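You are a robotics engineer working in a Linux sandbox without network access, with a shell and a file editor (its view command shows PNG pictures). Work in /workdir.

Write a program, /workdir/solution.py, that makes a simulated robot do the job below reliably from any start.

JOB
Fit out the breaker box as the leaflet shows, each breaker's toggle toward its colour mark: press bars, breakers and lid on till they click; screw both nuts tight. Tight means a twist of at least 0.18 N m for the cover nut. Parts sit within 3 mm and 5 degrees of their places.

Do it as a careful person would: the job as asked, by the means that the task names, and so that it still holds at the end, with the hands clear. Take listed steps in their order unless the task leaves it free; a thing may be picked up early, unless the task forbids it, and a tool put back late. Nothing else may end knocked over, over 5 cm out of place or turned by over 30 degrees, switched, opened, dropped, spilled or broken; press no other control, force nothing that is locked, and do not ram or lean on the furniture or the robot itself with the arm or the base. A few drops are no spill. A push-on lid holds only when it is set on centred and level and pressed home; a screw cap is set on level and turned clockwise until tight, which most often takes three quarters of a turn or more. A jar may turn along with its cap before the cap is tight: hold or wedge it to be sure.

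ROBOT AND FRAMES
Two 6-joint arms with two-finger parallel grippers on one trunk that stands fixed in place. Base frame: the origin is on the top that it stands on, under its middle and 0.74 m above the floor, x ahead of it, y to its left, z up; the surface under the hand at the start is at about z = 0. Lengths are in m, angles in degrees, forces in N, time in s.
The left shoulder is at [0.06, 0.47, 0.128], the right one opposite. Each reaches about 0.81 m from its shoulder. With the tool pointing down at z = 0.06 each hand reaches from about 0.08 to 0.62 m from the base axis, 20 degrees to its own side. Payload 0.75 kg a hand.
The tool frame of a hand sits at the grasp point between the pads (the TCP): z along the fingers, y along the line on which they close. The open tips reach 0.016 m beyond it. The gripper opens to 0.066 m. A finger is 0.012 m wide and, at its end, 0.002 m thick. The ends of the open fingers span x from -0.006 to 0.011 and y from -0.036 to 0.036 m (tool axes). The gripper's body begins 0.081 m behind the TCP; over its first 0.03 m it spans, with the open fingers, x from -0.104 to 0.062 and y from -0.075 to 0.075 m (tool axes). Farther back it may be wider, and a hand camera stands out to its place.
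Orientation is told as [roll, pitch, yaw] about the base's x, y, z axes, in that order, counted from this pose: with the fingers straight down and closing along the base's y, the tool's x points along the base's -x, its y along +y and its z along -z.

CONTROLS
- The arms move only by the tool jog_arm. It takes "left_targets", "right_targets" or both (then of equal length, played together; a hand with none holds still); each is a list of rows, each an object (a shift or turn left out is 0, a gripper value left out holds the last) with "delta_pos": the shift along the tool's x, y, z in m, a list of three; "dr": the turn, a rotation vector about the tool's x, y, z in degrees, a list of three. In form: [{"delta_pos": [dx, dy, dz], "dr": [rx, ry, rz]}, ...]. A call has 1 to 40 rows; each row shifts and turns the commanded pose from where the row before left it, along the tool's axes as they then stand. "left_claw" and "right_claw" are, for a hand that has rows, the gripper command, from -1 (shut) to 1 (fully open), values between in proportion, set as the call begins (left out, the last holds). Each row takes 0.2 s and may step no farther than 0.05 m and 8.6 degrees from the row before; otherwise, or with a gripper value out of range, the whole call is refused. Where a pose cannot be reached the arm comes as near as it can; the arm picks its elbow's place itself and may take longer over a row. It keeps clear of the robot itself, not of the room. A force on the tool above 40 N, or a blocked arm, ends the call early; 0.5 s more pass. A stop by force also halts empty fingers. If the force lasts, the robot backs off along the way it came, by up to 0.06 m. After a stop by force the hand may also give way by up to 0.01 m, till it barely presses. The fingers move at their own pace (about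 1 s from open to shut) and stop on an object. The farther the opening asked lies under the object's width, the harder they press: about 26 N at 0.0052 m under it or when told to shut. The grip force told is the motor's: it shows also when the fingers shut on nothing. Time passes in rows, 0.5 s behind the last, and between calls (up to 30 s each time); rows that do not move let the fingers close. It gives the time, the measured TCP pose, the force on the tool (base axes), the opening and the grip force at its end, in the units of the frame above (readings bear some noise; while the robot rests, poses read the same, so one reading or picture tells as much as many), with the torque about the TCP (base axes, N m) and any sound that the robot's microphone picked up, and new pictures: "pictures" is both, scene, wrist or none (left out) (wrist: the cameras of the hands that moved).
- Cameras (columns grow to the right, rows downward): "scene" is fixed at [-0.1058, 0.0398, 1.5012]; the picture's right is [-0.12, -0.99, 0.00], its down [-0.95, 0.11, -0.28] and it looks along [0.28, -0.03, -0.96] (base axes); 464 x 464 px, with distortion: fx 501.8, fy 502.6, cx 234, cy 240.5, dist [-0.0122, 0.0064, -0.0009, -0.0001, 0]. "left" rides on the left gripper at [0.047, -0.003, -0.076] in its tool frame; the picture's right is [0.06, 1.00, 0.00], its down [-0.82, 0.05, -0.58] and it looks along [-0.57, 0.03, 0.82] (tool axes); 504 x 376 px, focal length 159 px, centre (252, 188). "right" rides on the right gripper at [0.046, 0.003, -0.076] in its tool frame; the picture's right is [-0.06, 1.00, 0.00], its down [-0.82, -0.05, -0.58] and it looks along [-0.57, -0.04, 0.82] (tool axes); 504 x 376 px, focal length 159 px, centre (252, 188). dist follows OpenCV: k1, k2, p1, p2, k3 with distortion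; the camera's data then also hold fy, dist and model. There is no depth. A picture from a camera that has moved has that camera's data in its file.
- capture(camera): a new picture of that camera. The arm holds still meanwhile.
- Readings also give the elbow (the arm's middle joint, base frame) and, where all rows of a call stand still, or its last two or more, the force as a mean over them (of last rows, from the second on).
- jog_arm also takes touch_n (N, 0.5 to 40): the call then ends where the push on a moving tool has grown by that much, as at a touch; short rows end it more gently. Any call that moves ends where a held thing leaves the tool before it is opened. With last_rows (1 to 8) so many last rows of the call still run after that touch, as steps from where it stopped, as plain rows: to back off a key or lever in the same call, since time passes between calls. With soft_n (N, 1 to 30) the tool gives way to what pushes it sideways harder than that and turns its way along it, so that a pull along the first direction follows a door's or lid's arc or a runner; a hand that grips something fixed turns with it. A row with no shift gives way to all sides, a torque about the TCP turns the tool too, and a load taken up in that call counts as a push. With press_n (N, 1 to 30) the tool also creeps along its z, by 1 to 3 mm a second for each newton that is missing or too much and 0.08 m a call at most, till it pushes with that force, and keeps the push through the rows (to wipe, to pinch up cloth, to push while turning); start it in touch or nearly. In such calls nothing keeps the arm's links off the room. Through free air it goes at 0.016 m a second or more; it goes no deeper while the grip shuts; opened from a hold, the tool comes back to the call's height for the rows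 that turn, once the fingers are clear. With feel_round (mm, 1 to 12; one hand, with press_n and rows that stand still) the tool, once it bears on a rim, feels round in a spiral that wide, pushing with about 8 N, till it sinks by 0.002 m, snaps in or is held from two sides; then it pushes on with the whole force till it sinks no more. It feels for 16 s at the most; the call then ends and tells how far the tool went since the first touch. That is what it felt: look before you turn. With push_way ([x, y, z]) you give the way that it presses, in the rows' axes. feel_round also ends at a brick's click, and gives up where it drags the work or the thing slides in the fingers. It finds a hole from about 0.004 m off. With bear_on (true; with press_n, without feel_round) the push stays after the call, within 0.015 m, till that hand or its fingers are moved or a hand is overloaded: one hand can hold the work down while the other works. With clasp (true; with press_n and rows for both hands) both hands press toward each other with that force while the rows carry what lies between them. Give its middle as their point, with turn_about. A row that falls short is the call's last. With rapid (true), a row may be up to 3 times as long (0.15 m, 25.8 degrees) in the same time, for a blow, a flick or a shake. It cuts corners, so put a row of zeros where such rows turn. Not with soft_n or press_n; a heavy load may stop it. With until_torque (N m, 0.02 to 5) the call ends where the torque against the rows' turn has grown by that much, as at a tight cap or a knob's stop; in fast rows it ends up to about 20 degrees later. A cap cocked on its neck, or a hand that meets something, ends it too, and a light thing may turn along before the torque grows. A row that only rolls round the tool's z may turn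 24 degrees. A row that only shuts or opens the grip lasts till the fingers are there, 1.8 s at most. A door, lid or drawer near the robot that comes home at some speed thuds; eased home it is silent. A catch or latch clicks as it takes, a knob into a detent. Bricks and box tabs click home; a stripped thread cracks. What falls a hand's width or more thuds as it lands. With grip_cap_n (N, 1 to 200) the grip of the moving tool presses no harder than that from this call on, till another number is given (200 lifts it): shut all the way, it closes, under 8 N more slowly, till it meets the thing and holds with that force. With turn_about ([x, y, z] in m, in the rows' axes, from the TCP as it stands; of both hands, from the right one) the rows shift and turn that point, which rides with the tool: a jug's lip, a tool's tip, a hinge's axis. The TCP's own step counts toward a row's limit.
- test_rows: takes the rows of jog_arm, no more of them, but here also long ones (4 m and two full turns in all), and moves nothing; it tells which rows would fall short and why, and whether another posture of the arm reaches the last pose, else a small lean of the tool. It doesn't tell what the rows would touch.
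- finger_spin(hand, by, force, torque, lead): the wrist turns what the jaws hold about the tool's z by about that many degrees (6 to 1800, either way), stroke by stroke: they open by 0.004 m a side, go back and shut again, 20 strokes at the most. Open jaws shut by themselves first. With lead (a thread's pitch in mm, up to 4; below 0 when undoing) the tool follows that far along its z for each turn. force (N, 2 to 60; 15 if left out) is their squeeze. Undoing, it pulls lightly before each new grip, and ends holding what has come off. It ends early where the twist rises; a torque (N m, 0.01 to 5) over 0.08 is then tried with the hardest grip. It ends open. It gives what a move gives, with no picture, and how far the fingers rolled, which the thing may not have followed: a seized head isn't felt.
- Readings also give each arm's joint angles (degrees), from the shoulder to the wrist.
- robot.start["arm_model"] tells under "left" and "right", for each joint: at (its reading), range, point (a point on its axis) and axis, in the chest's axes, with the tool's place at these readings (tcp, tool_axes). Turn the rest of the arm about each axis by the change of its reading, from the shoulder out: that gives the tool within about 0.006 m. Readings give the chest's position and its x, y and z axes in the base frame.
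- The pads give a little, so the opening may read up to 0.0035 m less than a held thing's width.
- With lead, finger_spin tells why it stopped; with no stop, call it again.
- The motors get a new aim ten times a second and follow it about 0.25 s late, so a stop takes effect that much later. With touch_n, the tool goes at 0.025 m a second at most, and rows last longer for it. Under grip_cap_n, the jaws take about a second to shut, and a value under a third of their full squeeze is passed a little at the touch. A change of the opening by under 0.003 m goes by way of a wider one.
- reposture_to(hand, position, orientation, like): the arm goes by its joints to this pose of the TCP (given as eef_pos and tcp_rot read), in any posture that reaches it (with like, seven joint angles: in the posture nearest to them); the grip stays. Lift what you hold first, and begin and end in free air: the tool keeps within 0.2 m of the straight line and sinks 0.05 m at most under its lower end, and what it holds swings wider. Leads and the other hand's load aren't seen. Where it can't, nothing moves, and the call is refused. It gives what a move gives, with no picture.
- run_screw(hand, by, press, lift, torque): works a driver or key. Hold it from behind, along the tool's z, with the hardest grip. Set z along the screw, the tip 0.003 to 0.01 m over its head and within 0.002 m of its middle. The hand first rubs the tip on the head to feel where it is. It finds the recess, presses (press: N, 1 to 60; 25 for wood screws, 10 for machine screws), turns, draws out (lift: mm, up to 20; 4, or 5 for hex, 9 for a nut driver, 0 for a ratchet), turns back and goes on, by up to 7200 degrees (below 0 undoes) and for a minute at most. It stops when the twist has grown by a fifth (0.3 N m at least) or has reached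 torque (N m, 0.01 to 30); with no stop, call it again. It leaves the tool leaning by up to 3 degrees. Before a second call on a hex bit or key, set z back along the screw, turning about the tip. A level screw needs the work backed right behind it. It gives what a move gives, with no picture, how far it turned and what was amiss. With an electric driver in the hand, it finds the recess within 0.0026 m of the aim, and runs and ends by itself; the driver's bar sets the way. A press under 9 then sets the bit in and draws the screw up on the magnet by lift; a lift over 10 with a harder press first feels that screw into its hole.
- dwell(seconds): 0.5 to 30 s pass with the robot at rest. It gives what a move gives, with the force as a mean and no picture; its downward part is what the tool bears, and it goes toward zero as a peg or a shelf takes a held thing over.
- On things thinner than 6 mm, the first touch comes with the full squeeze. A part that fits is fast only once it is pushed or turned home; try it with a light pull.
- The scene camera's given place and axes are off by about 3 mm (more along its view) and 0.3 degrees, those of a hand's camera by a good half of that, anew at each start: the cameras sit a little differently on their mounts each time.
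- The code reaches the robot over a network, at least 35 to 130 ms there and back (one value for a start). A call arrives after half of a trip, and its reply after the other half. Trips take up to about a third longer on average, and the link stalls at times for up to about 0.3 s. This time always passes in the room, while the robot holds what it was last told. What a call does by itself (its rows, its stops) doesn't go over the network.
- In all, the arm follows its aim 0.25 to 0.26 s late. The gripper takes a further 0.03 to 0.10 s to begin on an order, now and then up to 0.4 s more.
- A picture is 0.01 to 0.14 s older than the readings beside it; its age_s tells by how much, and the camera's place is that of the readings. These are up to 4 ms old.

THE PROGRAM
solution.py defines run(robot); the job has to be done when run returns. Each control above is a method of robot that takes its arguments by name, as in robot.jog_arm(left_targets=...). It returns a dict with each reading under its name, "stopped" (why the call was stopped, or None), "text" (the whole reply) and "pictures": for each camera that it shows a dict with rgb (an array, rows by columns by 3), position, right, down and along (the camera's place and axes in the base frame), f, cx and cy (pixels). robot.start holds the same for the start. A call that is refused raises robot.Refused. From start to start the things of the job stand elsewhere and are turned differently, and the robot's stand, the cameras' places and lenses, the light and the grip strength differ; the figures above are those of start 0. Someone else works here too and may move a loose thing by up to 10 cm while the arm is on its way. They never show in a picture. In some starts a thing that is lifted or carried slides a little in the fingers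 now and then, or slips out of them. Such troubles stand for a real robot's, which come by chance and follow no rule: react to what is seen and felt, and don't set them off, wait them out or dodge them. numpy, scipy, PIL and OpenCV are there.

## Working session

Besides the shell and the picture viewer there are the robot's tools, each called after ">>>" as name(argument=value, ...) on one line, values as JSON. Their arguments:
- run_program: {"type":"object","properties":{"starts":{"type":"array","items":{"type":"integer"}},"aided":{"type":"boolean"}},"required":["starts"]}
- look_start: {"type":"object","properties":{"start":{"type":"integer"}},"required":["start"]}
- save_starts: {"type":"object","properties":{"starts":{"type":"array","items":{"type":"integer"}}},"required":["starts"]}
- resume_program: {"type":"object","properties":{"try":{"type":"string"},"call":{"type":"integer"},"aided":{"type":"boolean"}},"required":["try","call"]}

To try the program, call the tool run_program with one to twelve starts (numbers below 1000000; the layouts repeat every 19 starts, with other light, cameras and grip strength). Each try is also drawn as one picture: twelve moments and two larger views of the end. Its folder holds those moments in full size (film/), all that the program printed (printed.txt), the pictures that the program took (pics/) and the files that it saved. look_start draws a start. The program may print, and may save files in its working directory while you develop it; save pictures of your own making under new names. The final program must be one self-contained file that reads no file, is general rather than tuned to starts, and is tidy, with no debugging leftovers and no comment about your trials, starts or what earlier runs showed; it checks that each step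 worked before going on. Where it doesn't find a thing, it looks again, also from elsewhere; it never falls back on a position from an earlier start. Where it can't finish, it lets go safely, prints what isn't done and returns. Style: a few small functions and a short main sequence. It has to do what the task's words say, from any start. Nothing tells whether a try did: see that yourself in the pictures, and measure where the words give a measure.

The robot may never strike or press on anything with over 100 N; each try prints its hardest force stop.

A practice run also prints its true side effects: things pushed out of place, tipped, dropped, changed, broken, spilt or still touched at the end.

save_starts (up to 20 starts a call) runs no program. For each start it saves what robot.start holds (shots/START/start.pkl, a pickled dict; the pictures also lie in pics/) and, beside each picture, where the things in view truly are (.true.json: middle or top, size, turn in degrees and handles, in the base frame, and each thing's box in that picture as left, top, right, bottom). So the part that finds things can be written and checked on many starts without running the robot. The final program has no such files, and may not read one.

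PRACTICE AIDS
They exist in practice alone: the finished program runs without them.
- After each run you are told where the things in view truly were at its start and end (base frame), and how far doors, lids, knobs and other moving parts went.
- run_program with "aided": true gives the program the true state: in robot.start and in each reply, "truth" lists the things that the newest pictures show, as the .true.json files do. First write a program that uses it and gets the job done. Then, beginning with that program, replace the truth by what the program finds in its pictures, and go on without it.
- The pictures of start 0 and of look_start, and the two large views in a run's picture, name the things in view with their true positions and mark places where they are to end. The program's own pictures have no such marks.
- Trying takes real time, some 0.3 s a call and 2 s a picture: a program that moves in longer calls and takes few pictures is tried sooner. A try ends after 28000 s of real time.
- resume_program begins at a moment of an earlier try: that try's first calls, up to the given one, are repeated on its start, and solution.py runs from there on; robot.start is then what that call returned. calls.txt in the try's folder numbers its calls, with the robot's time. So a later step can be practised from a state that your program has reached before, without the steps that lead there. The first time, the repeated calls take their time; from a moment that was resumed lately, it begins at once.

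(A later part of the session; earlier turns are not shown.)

View /workdir/v/a.png

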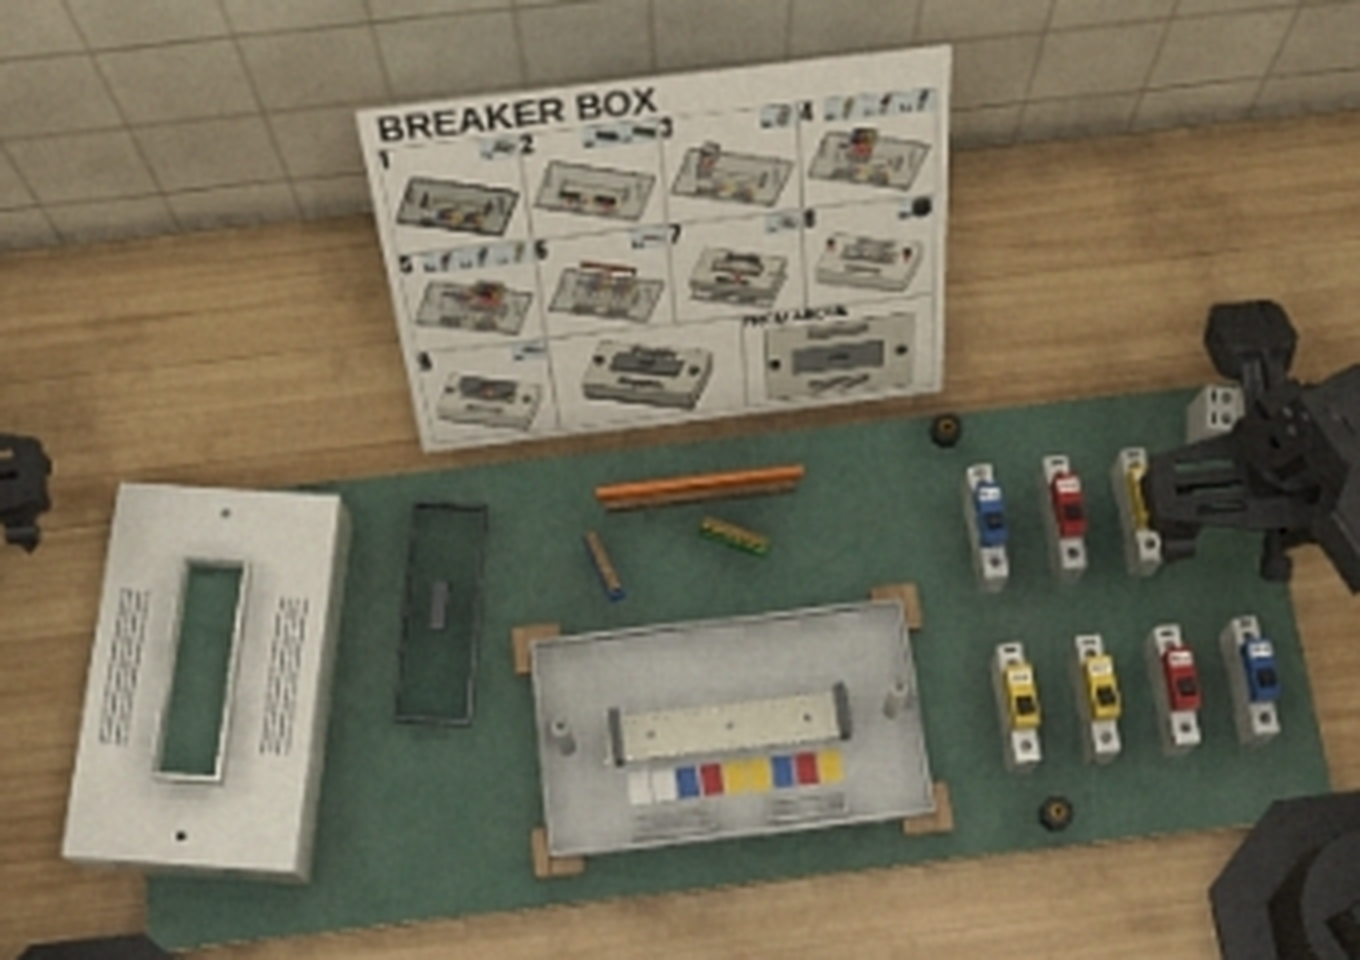

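View /workdir/v/b.png

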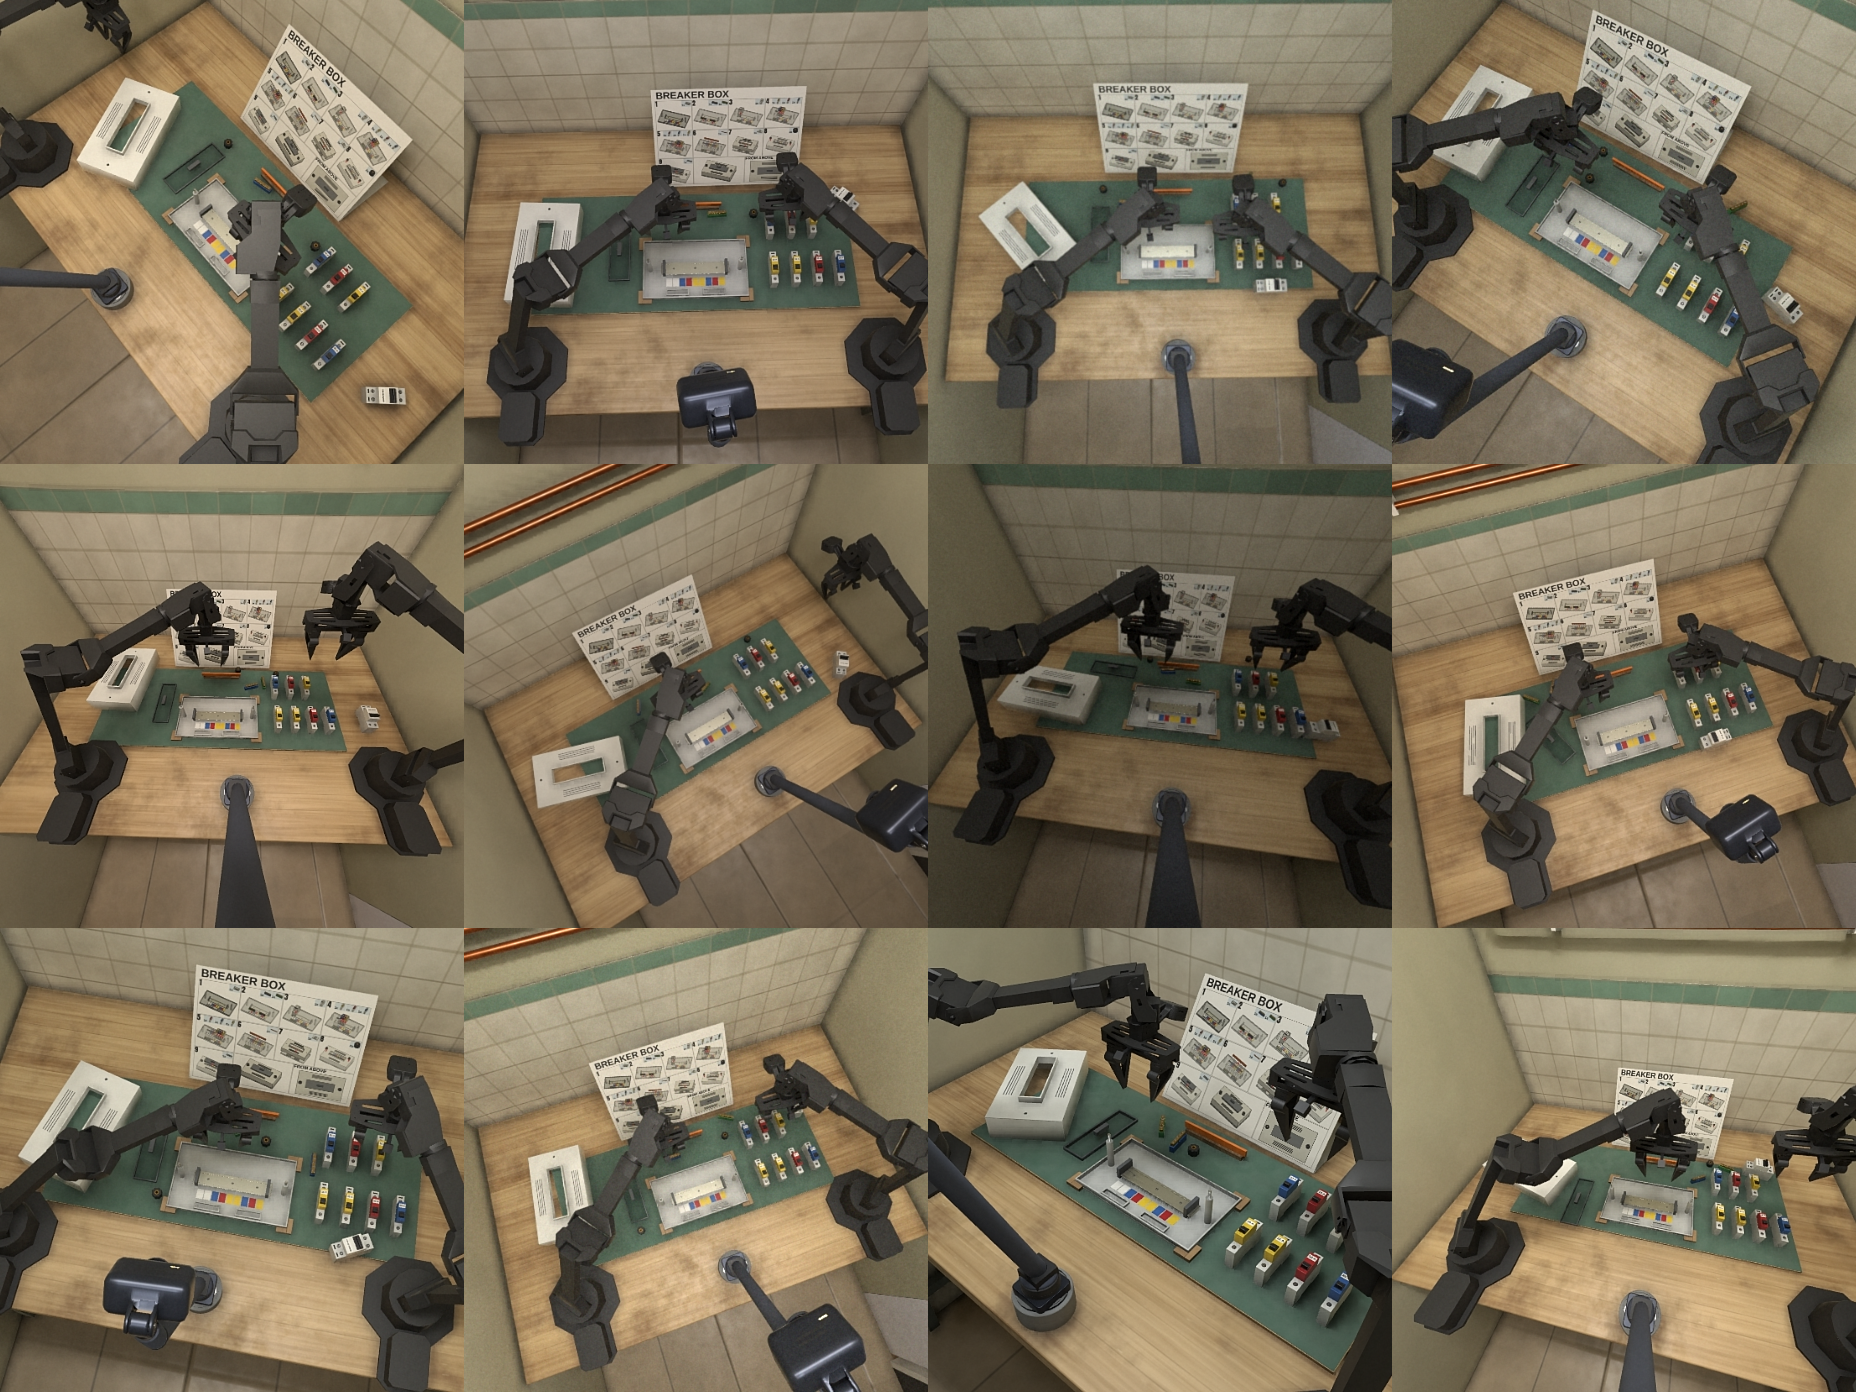

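```bash
cd /workdir; cat > tab.py <<'E'
import json,pickle,collections
T=collections.defaultdict(list)
for i in range(19):
    seen={}
    for c in ['scene','left','right']:
        for t in json.load(open(f'shots/{i}/pics/000_{c}.true.json'))['things']:
            seen[(t['name'],tuple(t['centre']))]=t
    for k,t in sorted(seen.items()): T[t['name']].append((i,t['centre'],t['yaw'],t['tilt'],t['foot_top_z'],t['size'],[x for x in t if x not in('name','centre','size','yaw','tilt','foot_top_z','box')]))
    s=pickle.load(open(f'shots/{i}/start.pkl','rb'))
    p=s['pictures']
    print(i,s['left_eef_pos'],s['left_tcp_rot'],s['right_eef_pos'],s['right_tcp_rot'],p['scene']['position'],p['scene']['f'],p['left']['f'],p['right']['f'],p['left']['rgb'].shape,p['scene']['rgb'].shape,'dist' in p['left'], s['arm_model']['left']['point'][0],s['arm_model']['right']['point'][0],s['chest position'])
for n,l in T.items():
    print(n,l[0][5])
    for r in l: print('  ',r[:5],r[6] or '')
E
python3 tab.py
```

```text
0 [0.3965, 0.4694, 0.2431] [0.1, 0.7, 0.0] [0.2984, -0.3581, 0.2482] [-0.3, 0.3, 0.1] [-0.1058  0.0398  1.5012] 501.8 159.0 159.0 (376, 504, 3) (464, 464, 3) False [0.06, 0.47, -0.048] [0.06, -0.47, -0.048] [-0.0, -0.0002, 0.1279]
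1 [0.3957, 0.4704, 0.2043] [-0.1, 0.5, 0.0] [0.2722, -0.2264, 0.31] [-0.3, 0.4, 0.1] [ 0.0614 -0.4004  1.1638] 459.5 159.0 159.0 (376, 504, 3) (464, 464, 3) False [0.06, 0.47, -0.048] [0.06, -0.47, -0.048] [-0.0, 0.0001, 0.1281]
2 [0.341, 0.0975, 0.2208] [0.7, 0.5, 0.0] [0.3659, -0.2028, 0.2223] [-0.3, 0.4, 0.2] [-0.2104  0.033   1.4271] 536.5 159.0 159.0 (376, 504, 3) (464, 464, 3) False [0.06, 0.47, -0.048] [0.06, -0.47, -0.048] [0.0001, 0.0, 0.1281]
3 [0.3465, 0.0742, 0.2202] [0.7, 0.5, 0.0] [0.3202, -0.1509, 0.2225] [-0.5, 0.4, 0.1] [0.1115 0.0497 1.1722] 377.0 159.0 159.0 (376, 504, 3) (464, 464, 3) False [0.06, 0.47, -0.048] [0.06, -0.47, -0.048] [-0.0001, -0.0001, 0.1281]
4 [0.3119, 0.1689, 0.2648] [0.6, 0.4, 0.0] [0.3285, -0.1322, 0.2215] [-0.6, 0.5, 0.1] [ 0.0062 -0.1667  1.1767] 461.4 159.0 159.0 (376, 504, 3) (464, 464, 3) False [0.06, 0.47, -0.048] [0.06, -0.47, -0.048] [0.0, -0.0, 0.128]
5 [0.3425, 0.0903, 0.2207] [0.6, 0.4, -0.1] [0.2858, -0.2099, 0.3139] [-0.5, 0.3, 0.0] [-0.0902  0.0018  0.655 ] 198.1 159.0 159.0 (376, 504, 3) (464, 464, 3) False [0.06, 0.47, -0.048] [0.06, -0.47, -0.048] [0.0, 0.0, 0.128]
6 [0.3243, 0.1441, 0.2556] [0.6, 0.4, 0.0] [0.3965, -0.4705, 0.2515] [0.1, 0.6, 0.1] [0.0343 0.264  1.2439] 359.0 159.0 159.0 (376, 504, 3) (464, 464, 3) False [0.06, 0.47, -0.048] [0.06, -0.47, -0.048] [0.0001, 0.0, 0.128]
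7 [0.3442, 0.085, 0.2209] [0.7, 0.4, -0.1] [0.3521, -0.2255, 0.2227] [-0.3, 0.4, 0.1] [-0.0897  0.0085  0.6561] 220.3 159.0 159.0 (376, 504, 3) (464, 464, 3) False [0.06, 0.47, -0.048] [0.06, -0.47, -0.048] [-0.0, -0.0001, 0.128]
8 [0.3127, 0.166, 0.247] [0.4, 0.5, -0.1] [0.3264, -0.1371, 0.2212] [-0.6, 0.4, 0.1] [-0.124   0.2095  1.4545] 479.8 159.0 159.0 (376, 504, 3) (464, 464, 3) False [0.06, 0.47, -0.048] [0.06, -0.47, -0.048] [-0.0001, -0.0, 0.1281]
9 [0.2905, -0.0023, 0.2195] [0.8, 0.4, -0.1] [0.2837, -0.3077, 0.3514] [-0.3, 0.3, 0.1] [-0.2299 -0.1161  1.4159] 615.4 159.0 159.0 (376, 504, 3) (464, 464, 3) False [0.06, 0.47, -0.048] [0.06, -0.47, -0.048] [0.0001, 0.0, 0.1278]
10 [0.3418, 0.0941, 0.2559] [0.6, 0.4, -0.2] [0.3458, -0.2352, 0.2612] [-0.4, 0.5, 0.1] [0.0215 0.1137 1.1745] 356.8 159.0 159.0 (376, 504, 3) (464, 464, 3) False [0.06, 0.47, -0.048] [0.06, -0.47, -0.048] [-0.0, -0.0001, 0.1281]
11 [0.3432, 0.0875, 0.2211] [0.6, 0.4, -0.1] [0.3307, -0.2562, 0.2846] [-0.4, 0.4, 0.1] [-0.2895 -0.4924  0.8   ] 564.8 159.0 159.0 (376, 504, 3) (464, 464, 3) False [0.06, 0.47, -0.048] [0.06, -0.47, -0.048] [-0.0, -0.0, 0.128]
12 [0.2899, 0.0072, 0.2202] [0.7, 0.4, -0.1] [0.3003, -0.2908, 0.2771] [-0.2, 0.6, 0.0] [-0.0847  0.0164  0.6643] 223.7 159.0 159.0 (376, 504, 3) (464, 464, 3) False [0.06, 0.47, -0.048] [0.06, -0.47, -0.048] [-0.0, 0.0002, 0.1281]
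13 [0.3375, 0.108, 0.2215] [0.6, 0.4, 0.0] [0.3468, -0.2339, 0.2225] [-0.3, 0.5, 0.1] [-0.1356 -0.4006  1.0277] 487.9 159.0 159.0 (376, 504, 3) (464, 464, 3) False [0.06, 0.47, -0.048] [0.06, -0.47, -0.048] [-0.0, 0.0, 0.1281]
14 [0.3489, 0.0608, 0.2203] [0.7, 0.5, -0.1] [0.2785, -0.2198, 0.3083] [-0.5, 0.2, 0.0] [-0.052  -0.3858  1.5082] 626.7 159.0 159.0 (376, 504, 3) (464, 464, 3) False [0.06, 0.47, -0.048] [0.06, -0.47, -0.048] [0.0001, -0.0, 0.1281]
15 [0.3447, 0.0835, 0.2208] [0.6, 0.3, 0.1] [0.298, -0.1909, 0.2825] [-0.4, 0.4, 0.0] [-0.1171  0.283   1.5178] 488.3 159.0 159.0 (376, 504, 3) (464, 464, 3) False [0.06, 0.47, -0.048] [0.06, -0.47, -0.048] [0.0, -0.0002, 0.1281]
16 [0.3963, 0.4694, 0.2521] [0.1, 0.5, -0.1] [0.4117, -0.3909, 0.2567] [-0.2, 0.5, 0.0] [-0.22   -0.6163  1.2659] 626.7 159.0 159.0 (376, 504, 3) (464, 464, 3) False [0.06, 0.47, -0.048] [0.06, -0.47, -0.048] [0.0001, 0.0, 0.128]
17 [0.3698, 0.1955, 0.2213] [0.5, 0.6, -0.1] [0.2743, -0.0942, 0.2735] [-0.6, 0.3, 0.0] [0.0769 0.3447 1.1764] 366.8 159.0 159.0 (376, 504, 3) (464, 464, 3) False [0.06, 0.47, -0.048] [0.06, -0.47, -0.048] [0.0, -0.0001, 0.128]
18 [0.336, 0.1128, 0.2219] [0.5, 0.4, 0.0] [0.3614, -0.2107, 0.2222] [-0.5, 0.4, 0.1] [-0.1632  0.5567  0.9   ] 365.0 159.0 159.0 (376, 504, 3) (464, 464, 3) False [0.06, 0.47, -0.048] [0.06, -0.47, -0.048] [0.0001, 0.0, 0.128]
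breaker box back [0.29, 0.17, 0.086]
   (0, [0.265, -0.025, 0.052], -90.0, 0, [0.009, 0.095]) 
   (1, [0.315, -0.075, 0.052], -90.0, 0, [0.009, 0.095]) 
   (2, [0.315, 0.025, 0.052], -90.0, 0, [0.009, 0.095]) 
   (3, [0.315, 0.025, 0.052], -90.0, 0, [0.009, 0.095]) 
   (4, [0.265, 0.075, 0.052], -90.0, 0, [0.009, 0.095]) 
   (6, [0.265, 0.075, 0.052], -90.0, 0, [0.009, 0.095]) 
   (7, [0.315, 0.025, 0.052], -90.0, 0, [0.009, 0.095]) 
   (8, [0.265, 0.075, 0.052], -90.0, 0, [0.009, 0.095]) 
   (9, [0.265, -0.025, 0.052], -90.0, 0, [0.009, 0.095]) 
   (11, [0.315, 0.025, 0.052], -90.0, 0, [0.009, 0.095]) 
   (12, [0.315, 0.025, 0.052], -90.0, 0, [0.009, 0.095]) 
   (14, [0.315, -0.025, 0.052], -90.0, 0, [0.009, 0.095]) 
   (15, [0.315, 0.075, 0.052], -90.0, 0, [0.009, 0.095]) 
   (17, [0.315, 0.075, 0.052], -90.0, 0, [0.009, 0.095]) 
   (18, [0.315, 0.025, 0.052], -90.0, 0, [0.009, 0.095]) 
breaker box cover [0.29, 0.17, 0.072]
   (0, [0.341, 0.36, 0.045], -10.0, 0, [0.009, 0.082]) 
   (1, [0.302, 0.326, 0.045], 27.0, 0, [0.009, 0.082]) 
   (2, [0.362, 0.44, 0.045], 177.0, 0, [0.009, 0.082]) 
   (3, [0.369, 0.443, 0.045], -139.0, 0, [0.009, 0.082]) 
   (4, [0.356, 0.519, 0.045], 5.0, 0, [0.009, 0.082]) 
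   (5, [0.428, 0.459, 0.044], -4.0, 3, [0.0, 0.088]) 
   (6, [0.349, 0.523, 0.045], 73.0, 0, [0.009, 0.082]) 
   (7, [0.315, 0.447, 0.045], 84.0, 0, [0.009, 0.082]) 
   (8, [0.336, 0.469, 0.049], 167.0, 4, [0.005, 0.094]) 
   (9, [0.341, 0.365, 0.045], -15.0, 0, [0.009, 0.082]) 
   (10, [0.396, 0.45, 0.043], 175.0, 3, [0.0, 0.087]) 
   (11, [0.377, 0.436, 0.045], 35.0, 0, [0.009, 0.082]) 
   (12, [0.359, 0.468, 0.045], 74.0, 0, [0.009, 0.082]) 
   (13, [0.386, 0.491, 0.045], 150.0, 0, [0.009, 0.082]) 
   (14, [0.385, 0.413, 0.045], -140.0, 0, [0.009, 0.082]) 
   (15, [0.399, 0.507, 0.045], -172.0, 0, [0.009, 0.082]) 
   (16, [0.398, 0.321, 0.045], -154.0, 0, [0.009, 0.082]) 
   (17, [0.424, 0.504, 0.045], 94.0, 0, [0.009, 0.082]) 
   (18, [0.45, 0.403, 0.044], -1.0, 3, [0.0, 0.089]) 
busbar comb [0.162, 0.006, 0.025]
   (0, [0.46, -0.025, 0.024], -90.0, 0, [0.011, 0.036]) 
   (1, [0.51, -0.075, 0.024], -90.0, 0, [0.011, 0.036]) 
   (2, [0.51, 0.025, 0.024], -90.0, 0, [0.011, 0.036]) 
   (3, [0.51, 0.025, 0.024], -90.0, 0, [0.011, 0.036]) 
   (4, [0.46, 0.075, 0.024], -90.0, 0, [0.011, 0.036]) 
   (5, [0.46, 0.075, 0.024], -90.0, 0, [0.011, 0.036]) 
   (6, [0.46, 0.075, 0.024], -90.0, 0, [0.011, 0.036]) 
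   (7, [0.51, 0.025, 0.024], -90.0, 0, [0.011, 0.036]) 
   (8, [0.46, 0.075, 0.024], -90.0, 0, [0.011, 0.036]) 
   (9, [0.46, -0.025, 0.024], -90.0, 0, [0.011, 0.036]) 
   (10, [0.46, 0.025, 0.024], -90.0, 0, [0.011, 0.036]) 
   (11, [0.51, 0.025, 0.024], -90.0, 0, [0.011, 0.036]) 
   (12, [0.51, 0.025, 0.024], -90.0, 0, [0.011, 0.036]) 
   (13, [0.46, 0.075, 0.024], -90.0, 0, [0.011, 0.036]) 
   (14, [0.51, -0.025, 0.024], -90.0, 0, [0.011, 0.036]) 
   (15, [0.51, 0.075, 0.024], -90.0, 0, [0.011, 0.036]) 
   (16, [0.51, -0.075, 0.024], -90.0, 0, [0.011, 0.036]) 
   (17, [0.51, 0.075, 0.024], -90.0, 0, [0.011, 0.036]) 
   (18, [0.51, 0.025, 0.024], -90.0, 0, [0.011, 0.036]) 
cover nut [0.026, 0.026, 0.02]
   (0, [0.169, -0.26, 0.019], 153.0, 0, [0.009, 0.029]) 
   (0, [0.485, -0.225, 0.019], -66.0, 0, [0.009, 0.029]) 
   (1, [0.47, -0.25, 0.019], 132.0, 0, [0.009, 0.029]) 
   (1, [0.494, 0.131, 0.019], 61.0, 0, [0.009, 0.029]) 
   (2, [0.48, -0.149, 0.019], 41.0, 0, [0.009, 0.029]) 
   (2, [0.507, 0.203, 0.019], -90.0, 0, [0.009, 0.029]) 
   (3, [0.521, 0.229, 0.019], 174.0, 0, [0.009, 0.029]) 
   (3, [0.535, -0.351, 0.019], 43.0, 0, [0.009, 0.029]) 
   (4, [0.382, 0.18, 0.019], -152.0, 0, [0.009, 0.029]) 
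   (4, [0.468, 0.192, 0.019], -125.0, 0, [0.009, 0.029]) 
   (5, [0.474, -0.157, 0.019], 18.0, 0, [0.009, 0.029]) 
   (5, [0.494, 0.004, 0.019], -24.0, 0, [0.009, 0.029]) 
   (6, [0.396, 0.213, 0.019], 110.0, 0, [0.009, 0.029]) 
   (6, [0.481, -0.225, 0.019], 54.0, 0, [0.009, 0.029]) 
   (7, [0.533, 0.139, 0.019], -14.0, 0, [0.009, 0.029]) 
   (7, [0.593, -0.255, 0.01], -35.0, 0, [0.0, 0.02]) 
   (8, [0.39, 0.207, 0.019], 179.0, 0, [0.009, 0.029]) 
   (8, [0.478, -0.266, 0.019], 79.0, 0, [0.009, 0.029]) 
   (9, [0.207, 0.148, 0.019], -11.0, 0, [0.009, 0.029]) 
   (9, [0.388, -0.086, 0.019], -164.0, 0, [0.009, 0.029]) 
   (10, [0.203, 0.242, 0.019], -22.0, 0, [0.009, 0.029]) 
   (10, [0.42, -0.125, 0.019], 149.0, 0, [0.009, 0.029]) 
   (11, [0.438, -0.357, 0.019], 3.0, 0, [0.009, 0.029]) 
   (11, [0.455, 0.041, 0.019], 23.0, 0, [0.009, 0.029]) 
   (12, [0.525, -0.09, 0.019], 102.0, 0, [0.009, 0.029]) 
   (12, [0.54, -0.177, 0.019], -54.0, 0, [0.009, 0.029]) 
   (13, [0.243, 0.299, 0.019], 157.0, 0, [0.009, 0.029]) 
   (13, [0.384, -0.317, 0.019], -106.0, 0, [0.009, 0.029]) 
   (14, [0.429, 0.099, 0.019], 175.0, 0, [0.009, 0.029]) 
   (14, [0.544, 0.1, 0.019], 104.0, 0, [0.009, 0.029]) 
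   (15, [0.272, -0.1, 0.019], 159.0, 0, [0.009, 0.029]) 
   (15, [0.499, 0.319, 0.019], -176.0, 0, [0.009, 0.029]) 
   (16, [0.443, 0.028, 0.019], -103.0, 0, [0.009, 0.029]) 
   (16, [0.457, 0.076, 0.019], 51.0, 0, [0.009, 0.029]) 
   (17, [0.217, -0.235, 0.019], 124.0, 0, [0.009, 0.029]) 
   (17, [0.246, 0.273, 0.019], -24.0, 0, [0.009, 0.029]) 
   (18, [0.524, 0.201, 0.019], 123.0, 0, [0.009, 0.029]) 
   (18, [0.529, -0.189, 0.019], -170.0, 0, [0.009, 0.029]) 
earth terminal bar [0.056, 0.012, 0.024]
   (0, [0.416, -0.047, 0.021], -117.0, 0, [0.009, 0.033]) 
   (1, [0.453, -0.103, 0.021], -134.0, 0, [0.009, 0.033]) 
   (2, [0.482, -0.043, 0.021], 92.0, 0, [0.009, 0.033]) 
   (3, [0.546, -0.241, 0.021], -22.0, 0, [0.009, 0.033]) 
   (4, [0.523, -0.198, 0.017], -31.0, 12, [0.0, 0.035]) 
   (5, [0.427, -0.101, 0.021], -174.0, 0, [0.009, 0.033]) 
   (6, [0.396, 0.016, 0.021], -70.0, 0, [0.009, 0.033]) 
   (7, [0.439, -0.038, 0.021], -95.0, 0, [0.009, 0.033]) 
   (8, [0.457, 0.331, 0.021], -129.0, 0, [0.009, 0.033]) 
   (9, [0.417, -0.001, 0.021], -151.0, 0, [0.009, 0.033]) 
   (10, [0.485, -0.153, 0.021], 61.0, 0, [0.009, 0.033]) 
   (11, [0.476, 0.146, 0.021], -145.0, 0, [0.009, 0.033]) 
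   (12, [0.529, -0.237, 0.021], -110.0, 0, [0.009, 0.033]) 
   (13, [0.424, 0.15, 0.021], -116.0, 0, [0.009, 0.033]) 
   (14, [0.43, -0.173, 0.021], 78.0, 0, [0.009, 0.033]) 
   (15, [0.452, 0.159, 0.021], 58.0, 0, [0.009, 0.033]) 
   (16, [0.451, -0.148, 0.021], 171.0, 0, [0.009, 0.033]) 
   (17, [0.589, -0.194, 0.006], -124.0, 90, [0.0, 0.012]) 
   (18, [0.532, -0.257, 0.021], 40.0, 0, [0.009, 0.033]) 
main breaker block [0.036, 0.09, 0.074]
   (0, [0.459, -0.467, 0.043], -11.0, 8, [0.0, 0.086]) 
   (1, [0.335, -0.622, 0.037], 48.0, 0, [0.0, 0.074]) 
   (2, [0.504, -0.408, 0.046], -43.0, 0, [0.009, 0.083]) 
   (3, [0.202, -0.282, 0.046], 0.0, 0, [0.009, 0.083]) 
   (4, [0.347, -0.415, 0.042], -15.0, 6, [0.0, 0.084]) 
   (5, [0.264, -0.47, 0.037], -92.0, 0, [0.0, 0.074]) 
   (6, [0.217, -0.459, 0.037], 51.0, 0, [0.0, 0.074]) 
   (7, [0.277, -0.444, 0.043], -179.0, 8, [0.0, 0.086]) 
   (8, [0.154, -0.174, 0.046], -178.0, 0, [0.009, 0.083]) 
   (9, [0.155, -0.322, 0.046], 27.0, 0, [0.009, 0.083]) 
   (10, [0.449, -0.392, 0.046], 82.0, 0, [0.009, 0.083]) 
   (12, [0.532, -0.344, 0.046], -7.0, 0, [0.009, 0.083]) 
   (13, [0.485, -0.374, 0.043], 151.0, 8, [0.0, 0.086]) 
   (14, [0.499, -0.53, 0.037], 87.0, 0, [0.0, 0.074]) 
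   (15, [0.412, -0.446, 0.037], 116.0, 0, [0.0, 0.074]) 
   (16, [0.525, -0.359, 0.046], -4.0, 0, [0.009, 0.083]) 
   (17, [0.283, -0.428, 0.018], -79.0, 90, [0.0, 0.036]) 
   (18, [0.406, -0.439, 0.043], 180.0, 8, [0.0, 0.086]) 
neutral terminal bar [0.056, 0.012, 0.024]
   (0, [0.405, 0.057, 0.021], 18.0, 0, [0.009, 0.033]) 
   (1, [0.482, -0.029, 0.021], -78.0, 0, [0.009, 0.033]) 
   (2, [0.532, 0.156, 0.021], -18.0, 0, [0.009, 0.033]) 
   (3, [0.474, 0.15, 0.021], 83.0, 0, [0.009, 0.033]) 
   (4, [0.439, 0.289, 0.021], -61.0, 0, [0.009, 0.033]) 
   (5, [0.406, -0.051, 0.021], 107.0, 0, [0.009, 0.033]) 
   (6, [0.457, 0.255, 0.021], 152.0, 0, [0.009, 0.033]) 
   (7, [0.481, 0.061, 0.021], -84.0, 0, [0.009, 0.033]) 
   (8, [0.476, 0.256, 0.021], -25.0, 0, [0.009, 0.033]) 
   (9, [0.349, -0.21, 0.021], -178.0, 0, [0.009, 0.033]) 
   (10, [0.405, 0.07, 0.021], -90.0, 0, [0.009, 0.033]) 
   (11, [0.457, 0.085, 0.021], -172.0, 0, [0.009, 0.033]) 
   (12, [0.455, -0.134, 0.021], 120.0, 0, [0.009, 0.033]) 
   (13, [0.393, -0.064, 0.021], -62.0, 0, [0.009, 0.033]) 
   (14, [0.464, 0.029, 0.021], -124.0, 0, [0.009, 0.033]) 
   (15, [0.543, -0.218, 0.021], -93.0, 0, [0.009, 0.033]) 
   (16, [0.538, -0.223, 0.021], -85.0, 0, [0.009, 0.033]) 
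   (17, [0.516, 0.243, 0.021], 30.0, 0, [0.009, 0.033]) 
   (18, [0.464, 0.042, 0.021], -117.0, 0, [0.009, 0.033]) 
sixteen amp breaker [0.018, 0.09, 0.074]
   (0, [0.25, -0.3, 0.046], -90.0, 0, [0.009, 0.083]) 
   (0, [0.25, -0.24, 0.046], -90.0, 0, [0.009, 0.083]) 
   (0, [0.395, -0.36, 0.046], -90.0, 0, [0.009, 0.083]) 
   (1, [0.3, -0.35, 0.046], -90.0, 0, [0.009, 0.083]) 
   (1, [0.3, -0.29, 0.046], -90.0, 0, [0.009, 0.083]) 
   (1, [0.445, -0.41, 0.046], -90.0, 0, [0.009, 0.083]) 
   (2, [0.3, -0.25, 0.046], -90.0, 0, [0.009, 0.083]) 
   (2, [0.3, -0.19, 0.046], -90.0, 0, [0.009, 0.083]) 
   (2, [0.445, -0.31, 0.046], -90.0, 0, [0.009, 0.083]) 
   (3, [0.3, -0.25, 0.046], -90.0, 0, [0.009, 0.083]) 
   (3, [0.3, -0.19, 0.046], -90.0, 0, [0.009, 0.083]) 
   (3, [0.445, -0.31, 0.046], -90.0, 0, [0.009, 0.083]) 
   (4, [0.25, -0.2, 0.046], -90.0, 0, [0.009, 0.083]) 
   (4, [0.25, -0.14, 0.046], -90.0, 0, [0.009, 0.083]) 
   (4, [0.395, -0.26, 0.046], -90.0, 0, [0.009, 0.083]) 
   (5, [0.25, -0.2, 0.046], -90.0, 0, [0.009, 0.083]) 
   (5, [0.25, -0.14, 0.046], -90.0, 0, [0.009, 0.083]) 
   (5, [0.395, -0.26, 0.046], -90.0, 0, [0.009, 0.083]) 
   (6, [0.25, -0.2, 0.046], -90.0, 0, [0.009, 0.083]) 
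   (6, [0.25, -0.14, 0.046], -90.0, 0, [0.009, 0.083]) 
   (6, [0.395, -0.26, 0.046], -90.0, 0, [0.009, 0.083]) 
   (7, [0.3, -0.25, 0.046], -90.0, 0, [0.009, 0.083]) 
   (7, [0.3, -0.19, 0.046], -90.0, 0, [0.009, 0.083]) 
   (7, [0.445, -0.31, 0.046], -90.0, 0, [0.009, 0.083]) 
   (8, [0.25, -0.2, 0.046], -90.0, 0, [0.009, 0.083]) 
   (8, [0.25, -0.14, 0.046], -90.0, 0, [0.009, 0.083]) 
   (8, [0.395, -0.26, 0.046], -90.0, 0, [0.009, 0.083]) 
   (9, [0.25, -0.3, 0.046], -90.0, 0, [0.009, 0.083]) 
   (9, [0.25, -0.24, 0.046], -90.0, 0, [0.009, 0.083]) 
   (9, [0.395, -0.36, 0.046], -90.0, 0, [0.009, 0.083]) 
   (10, [0.25, -0.25, 0.046], -90.0, 0, [0.009, 0.083]) 
   (10, [0.25, -0.19, 0.046], -90.0, 0, [0.009, 0.083]) 
   (10, [0.395, -0.31, 0.046], -90.0, 0, [0.009, 0.083]) 
   (11, [0.3, -0.25, 0.046], -90.0, 0, [0.009, 0.083]) 
   (11, [0.3, -0.19, 0.046], -90.0, 0, [0.009, 0.083]) 
   (11, [0.445, -0.31, 0.046], -90.0, 0, [0.009, 0.083]) 
   (12, [0.3, -0.25, 0.046], -90.0, 0, [0.009, 0.083]) 
   (12, [0.3, -0.19, 0.046], -90.0, 0, [0.009, 0.083]) 
   (12, [0.445, -0.31, 0.046], -90.0, 0, [0.009, 0.083]) 
   (13, [0.25, -0.2, 0.046], -90.0, 0, [0.009, 0.083]) 
   (13, [0.25, -0.14, 0.046], -90.0, 0, [0.009, 0.083]) 
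   (13, [0.395, -0.26, 0.046], -90.0, 0, [0.009, 0.083]) 
   (14, [0.3, -0.3, 0.046], -90.0, 0, [0.009, 0.083]) 
   (14, [0.3, -0.24, 0.046], -90.0, 0, [0.009, 0.083]) 
   (14, [0.445, -0.36, 0.046], -90.0, 0, [0.009, 0.083]) 
   (15, [0.3, -0.2, 0.046], -90.0, 0, [0.009, 0.083]) 
   (15, [0.3, -0.14, 0.046], -90.0, 0, [0.009, 0.083]) 
   (15, [0.445, -0.26, 0.046], -90.0, 0, [0.009, 0.083]) 
   (16, [0.3, -0.35, 0.046], -90.0, 0, [0.009, 0.083]) 
   (16, [0.3, -0.29, 0.046], -90.0, 0, [0.009, 0.083]) 
   (16, [0.445, -0.41, 0.046], -90.0, 0, [0.009, 0.083]) 
   (17, [0.3, -0.2, 0.046], -90.0, 0, [0.009, 0.083]) 
   (17, [0.3, -0.14, 0.046], -90.0, 0, [0.009, 0.083]) 
   (17, [0.445, -0.26, 0.046], -90.0, 0, [0.009, 0.083]) 
   (18, [0.3, -0.25, 0.046], -90.0, 0, [0.009, 0.083]) 
   (18, [0.3, -0.19, 0.046], -90.0, 0, [0.009, 0.083]) 
   (18, [0.445, -0.31, 0.046], -90.0, 0, [0.009, 0.083]) 
ten amp breaker [0.018, 0.09, 0.074]
   (0, [0.25, -0.36, 0.046], -90.0, 0, [0.009, 0.083]) 
   (0, [0.395, -0.3, 0.046], -90.0, 0, [0.009, 0.083]) 
   (1, [0.3, -0.41, 0.046], -90.0, 0, [0.009, 0.083]) 
   (1, [0.445, -0.35, 0.046], -90.0, 0, [0.009, 0.083]) 
   (2, [0.3, -0.31, 0.046], -90.0, 0, [0.009, 0.083]) 
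   (2, [0.445, -0.25, 0.046], -90.0, 0, [0.009, 0.083]) 
   (3, [0.3, -0.31, 0.046], -90.0, 0, [0.009, 0.083]) 
   (3, [0.445, -0.25, 0.046], -90.0, 0, [0.009, 0.083]) 
   (4, [0.25, -0.26, 0.046], -90.0, 0, [0.009, 0.083]) 
   (4, [0.395, -0.2, 0.046], -90.0, 0, [0.009, 0.083]) 
   (5, [0.25, -0.26, 0.046], -90.0, 0, [0.009, 0.083]) 
   (5, [0.395, -0.2, 0.046], -90.0, 0, [0.009, 0.083]) 
   (6, [0.25, -0.26, 0.046], -90.0, 0, [0.009, 0.083]) 
   (6, [0.395, -0.2, 0.046], -90.0, 0, [0.009, 0.083]) 
   (7, [0.3, -0.31, 0.046], -90.0, 0, [0.009, 0.083]) 
   (7, [0.445, -0.25, 0.046], -90.0, 0, [0.009, 0.083]) 
   (8, [0.25, -0.26, 0.046], -90.0, 0, [0.009, 0.083]) 
   (8, [0.395, -0.2, 0.046], -90.0, 0, [0.009, 0.083]) 
   (9, [0.25, -0.36, 0.046], -90.0, 0, [0.009, 0.083]) 
   (9, [0.395, -0.3, 0.046], -90.0, 0, [0.009, 0.083]) 
   (10, [0.25, -0.31, 0.046], -90.0, 0, [0.009, 0.083]) 
   (10, [0.395, -0.25, 0.046], -90.0, 0, [0.009, 0.083]) 
   (11, [0.3, -0.31, 0.046], -90.0, 0, [0.009, 0.083]) 
   (11, [0.445, -0.25, 0.046], -90.0, 0, [0.009, 0.083]) 
   (12, [0.3, -0.31, 0.046], -90.0, 0, [0.009, 0.083]) 
   (12, [0.445, -0.25, 0.046], -90.0, 0, [0.009, 0.083]) 
   (13, [0.25, -0.26, 0.046], -90.0, 0, [0.009, 0.083]) 
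   (13, [0.395, -0.2, 0.046], -90.0, 0, [0.009, 0.083]) 
   (14, [0.3, -0.36, 0.046], -90.0, 0, [0.009, 0.083]) 
   (14, [0.445, -0.3, 0.046], -90.0, 0, [0.009, 0.083]) 
   (15, [0.3, -0.26, 0.046], -90.0, 0, [0.009, 0.083]) 
   (15, [0.445, -0.2, 0.046], -90.0, 0, [0.009, 0.083]) 
   (16, [0.3, -0.41, 0.046], -90.0, 0, [0.009, 0.083]) 
   (16, [0.445, -0.35, 0.046], -90.0, 0, [0.009, 0.083]) 
   (17, [0.3, -0.26, 0.046], -90.0, 0, [0.009, 0.083]) 
   (17, [0.445, -0.2, 0.046], -90.0, 0, [0.009, 0.083]) 
   (18, [0.3, -0.31, 0.046], -90.0, 0, [0.009, 0.083]) 
   (18, [0.445, -0.25, 0.046], -90.0, 0, [0.009, 0.083]) 
twenty amp breaker [0.018, 0.09, 0.074]
   (0, [0.25, -0.42, 0.046], -90.0, 0, [0.009, 0.083]) 
   (0, [0.395, -0.24, 0.046], -90.0, 0, [0.009, 0.083]) 
   (1, [0.3, -0.47, 0.046], -90.0, 0, [0.009, 0.083]) 
   (1, [0.445, -0.29, 0.046], -90.0, 0, [0.009, 0.083]) 
   (2, [0.3, -0.37, 0.046], -90.0, 0, [0.009, 0.083]) 
   (2, [0.445, -0.19, 0.046], -90.0, 0, [0.009, 0.083]) 
   (3, [0.3, -0.37, 0.046], -90.0, 0, [0.009, 0.083]) 
   (3, [0.445, -0.19, 0.046], -90.0, 0, [0.009, 0.083]) 
   (4, [0.25, -0.32, 0.046], -90.0, 0, [0.009, 0.083]) 
   (4, [0.395, -0.14, 0.046], -90.0, 0, [0.009, 0.083]) 
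   (5, [0.25, -0.32, 0.046], -90.0, 0, [0.009, 0.083]) 
   (5, [0.395, -0.14, 0.046], -90.0, 0, [0.009, 0.083]) 
   (6, [0.25, -0.32, 0.046], -90.0, 0, [0.009, 0.083]) 
   (6, [0.395, -0.14, 0.046], -90.0, 0, [0.009, 0.083]) 
   (7, [0.3, -0.37, 0.046], -90.0, 0, [0.009, 0.083]) 
   (7, [0.445, -0.19, 0.046], -90.0, 0, [0.009, 0.083]) 
   (8, [0.25, -0.32, 0.046], -90.0, 0, [0.009, 0.083]) 
   (8, [0.395, -0.14, 0.046], -90.0, 0, [0.009, 0.083]) 
   (9, [0.25, -0.42, 0.046], -90.0, 0, [0.009, 0.083]) 
   (9, [0.395, -0.24, 0.046], -90.0, 0, [0.009, 0.083]) 
   (10, [0.25, -0.37, 0.046], -90.0, 0, [0.009, 0.083]) 
   (10, [0.395, -0.19, 0.046], -90.0, 0, [0.009, 0.083]) 
   (11, [0.3, -0.37, 0.046], -90.0, 0, [0.009, 0.083]) 
   (11, [0.445, -0.19, 0.046], -90.0, 0, [0.009, 0.083]) 
   (12, [0.3, -0.37, 0.046], -90.0, 0, [0.009, 0.083]) 
   (12, [0.445, -0.19, 0.046], -90.0, 0, [0.009, 0.083]) 
   (13, [0.25, -0.32, 0.046], -90.0, 0, [0.009, 0.083]) 
   (13, [0.395, -0.14, 0.046], -90.0, 0, [0.009, 0.083]) 
   (14, [0.3, -0.42, 0.046], -90.0, 0, [0.009, 0.083]) 
   (14, [0.445, -0.24, 0.046], -90.0, 0, [0.009, 0.083]) 
   (15, [0.3, -0.32, 0.046], -90.0, 0, [0.009, 0.083]) 
   (15, [0.445, -0.14, 0.046], -90.0, 0, [0.009, 0.083]) 
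   (16, [0.3, -0.47, 0.046], -90.0, 0, [0.009, 0.083]) 
   (16, [0.445, -0.29, 0.046], -90.0, 0, [0.009, 0.083]) 
   (17, [0.3, -0.32, 0.046], -90.0, 0, [0.009, 0.083]) 
   (17, [0.445, -0.14, 0.046], -90.0, 0, [0.009, 0.083]) 
   (18, [0.3, -0.37, 0.046], -90.0, 0, [0.009, 0.083]) 
   (18, [0.445, -0.19, 0.046], -90.0, 0, [0.009, 0.083]) 
window lid [0.178, 0.059, 0.023]
   (0, [0.384, 0.186, 0.021], -9.0, 0, [0.009, 0.032]) 
   (1, [0.375, 0.137, 0.021], 0.0, 0, [0.009, 0.032]) 
   (2, [0.375, 0.237, 0.021], 0.0, 0, [0.009, 0.032]) 
   (3, [0.375, 0.237, 0.021], 0.0, 0, [0.009, 0.032]) 
   (4, [0.287, 0.303, 0.021], -180.0, 0, [0.009, 0.032]) 
   (5, [0.325, 0.287, 0.021], 0.0, 0, [0.009, 0.032]) 
   (6, [0.325, 0.287, 0.021], 0.0, 0, [0.009, 0.032]) 
   (7, [0.472, 0.273, 0.021], -94.0, 0, [0.009, 0.032]) 
   (8, [0.316, 0.307, 0.021], -154.0, 0, [0.009, 0.032]) 
   (9, [0.325, 0.187, 0.021], 0.0, 0, [0.009, 0.032]) 
   (10, [0.325, 0.237, 0.021], 0.0, 0, [0.009, 0.032]) 
   (11, [0.375, 0.237, 0.021], 0.0, 0, [0.009, 0.032]) 
   (12, [0.281, 0.263, 0.021], -180.0, 0, [0.009, 0.032]) 
   (13, [0.398, 0.278, 0.021], -5.0, 0, [0.009, 0.032]) 
   (14, [0.375, 0.187, 0.021], 0.0, 0, [0.009, 0.032]) 
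   (15, [0.375, 0.287, 0.021], 0.0, 0, [0.009, 0.032]) 
   (16, [0.375, 0.137, 0.021], 0.0, 0, [0.009, 0.032]) 
   (17, [0.375, 0.287, 0.021], 0.0, 0, [0.009, 0.032]) 
   (18, [0.375, 0.237, 0.021], 0.0, 0, [0.009, 0.032]) 
breaker box work board [0.9, 0.36, 0.02]
   (5, [0.325, 0.075, 0.01], -90.0, 0, [0.0, 0.02]) 
   (10, [0.325, 0.025, 0.01], -90.0, 0, [0.0, 0.02]) 
   (11, [0.375, 0.025, 0.01], -90.0, 0, [0.0, 0.02]) 
   (13, [0.325, 0.075, 0.01], -90.0, 0, [0.0, 0.02]) 
   (16, [0.375, -0.075, 0.01], -90.0, 0, [0.0, 0.02]) 
```

>>> look_start(start=17)

```text
clock: 0.0
left_eef_pos: [0.3698, 0.1955, 0.2213]
left_tcp_rot: [0.5, 0.6, -0.1]
left_ft_force: [-0.2, -0.3, -0.4]
left_torque: [-0.02, 0.01, 0.0]
left_finger_gap: 0.066
left_gripper_force: 0.1
left_joint angles: [41.5, 11.2, 0.0, 76.7, 0.0, 92.8, 41.4]
left_elbow: [0.1471, 0.392, 0.4109]
right_eef_pos: [0.2743, -0.0942, 0.2735]
right_tcp_rot: [-0.6, 0.3, 0.0]
right_ft_force: [1.2, 0.4, 0.7]
right_torque: [0.0, -0.01, 0.01]
right_finger_gap: 0.066
right_gripper_force: 0.1
right_joint angles: [60.3, 17.1, 0.0, 58.2, 0.0, 105.4, 60.3]
right_elbow: [0.132, -0.344, 0.3969]
chest position: [0.0, -0.0001, 0.128]
chest axes: [[1.0, 0.0, 0.0], [0.0, 1.0, 0.0], [0.0, 0.0, 1.0]]
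pictures: runs/002_start17/pics/000_scene.png, runs/002_start17/pics/000_right.png, runs/002_start17/pics/000_left.png
```

>>> look_start(start=11)

```text
clock: 0.0
left_eef_pos: [0.3432, 0.0875, 0.2211]
left_tcp_rot: [0.6, 0.4, -0.1]
left_ft_force: [-0.1, -0.4, -0.3]
left_torque: [-0.03, -0.04, 0.01]
left_finger_gap: 0.0659
left_gripper_force: 0.1
left_joint angles: [53.5, 25.4, 0.0, 55.5, 0.0, 99.9, 53.3]
left_elbow: [0.1691, 0.3228, 0.373]
right_eef_pos: [0.3307, -0.2562, 0.2846]
right_tcp_rot: [-0.4, 0.4, 0.1]
right_ft_force: [-1.1, -0.3, -0.2]
right_torque: [0.01, -0.02, -0.04]
right_finger_gap: 0.0659
right_gripper_force: 0.0
right_joint angles: [38.3, -1.4, 0.0, 80.9, 0.0, 101.1, 38.2]
right_elbow: [0.1011, -0.4379, 0.4289]
chest position: [-0.0, -0.0, 0.128]
chest axes: [[1.0, 0.0, 0.0], [0.0, 1.0, 0.0], [0.0, 0.0, 1.0]]
pictures: runs/003_start11/pics/000_scene.png, runs/003_start11/pics/000_right.png, runs/003_start11/pics/000_left.png
```

View /workdir/runs/002_start17/pics/000_scene.png

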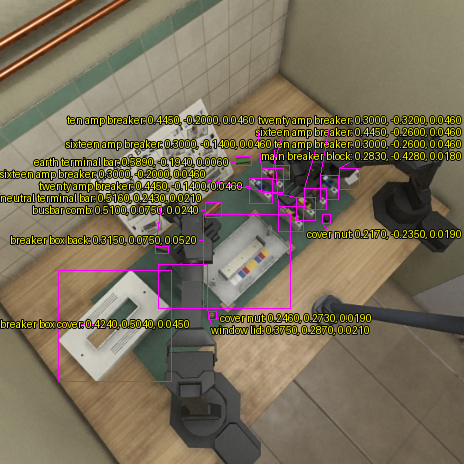

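```bash
cd /workdir; python3 -c "
from PIL import Image
im=Image.open('shots/11/pics/000_scene.png'); 
im.resize((1392,1392),Image.LANCZOS).save('v/a.png')
ims=[Image.open(f'shots/{i}/pics/000_{c}.png').rotate(180) for i,c in [(9,'left'),(12,'left'),(17,'right'),(4,'right')]]
W=Image.new('RGB',(1008*2,752*2))
for i,m in enumerate(ims): W.paste(m.resize((1008,752),Image.LANCZOS),((i%2)*1008,(i//2)*752))
W.save('v/b.png')
"
```

```text
(no output)
```

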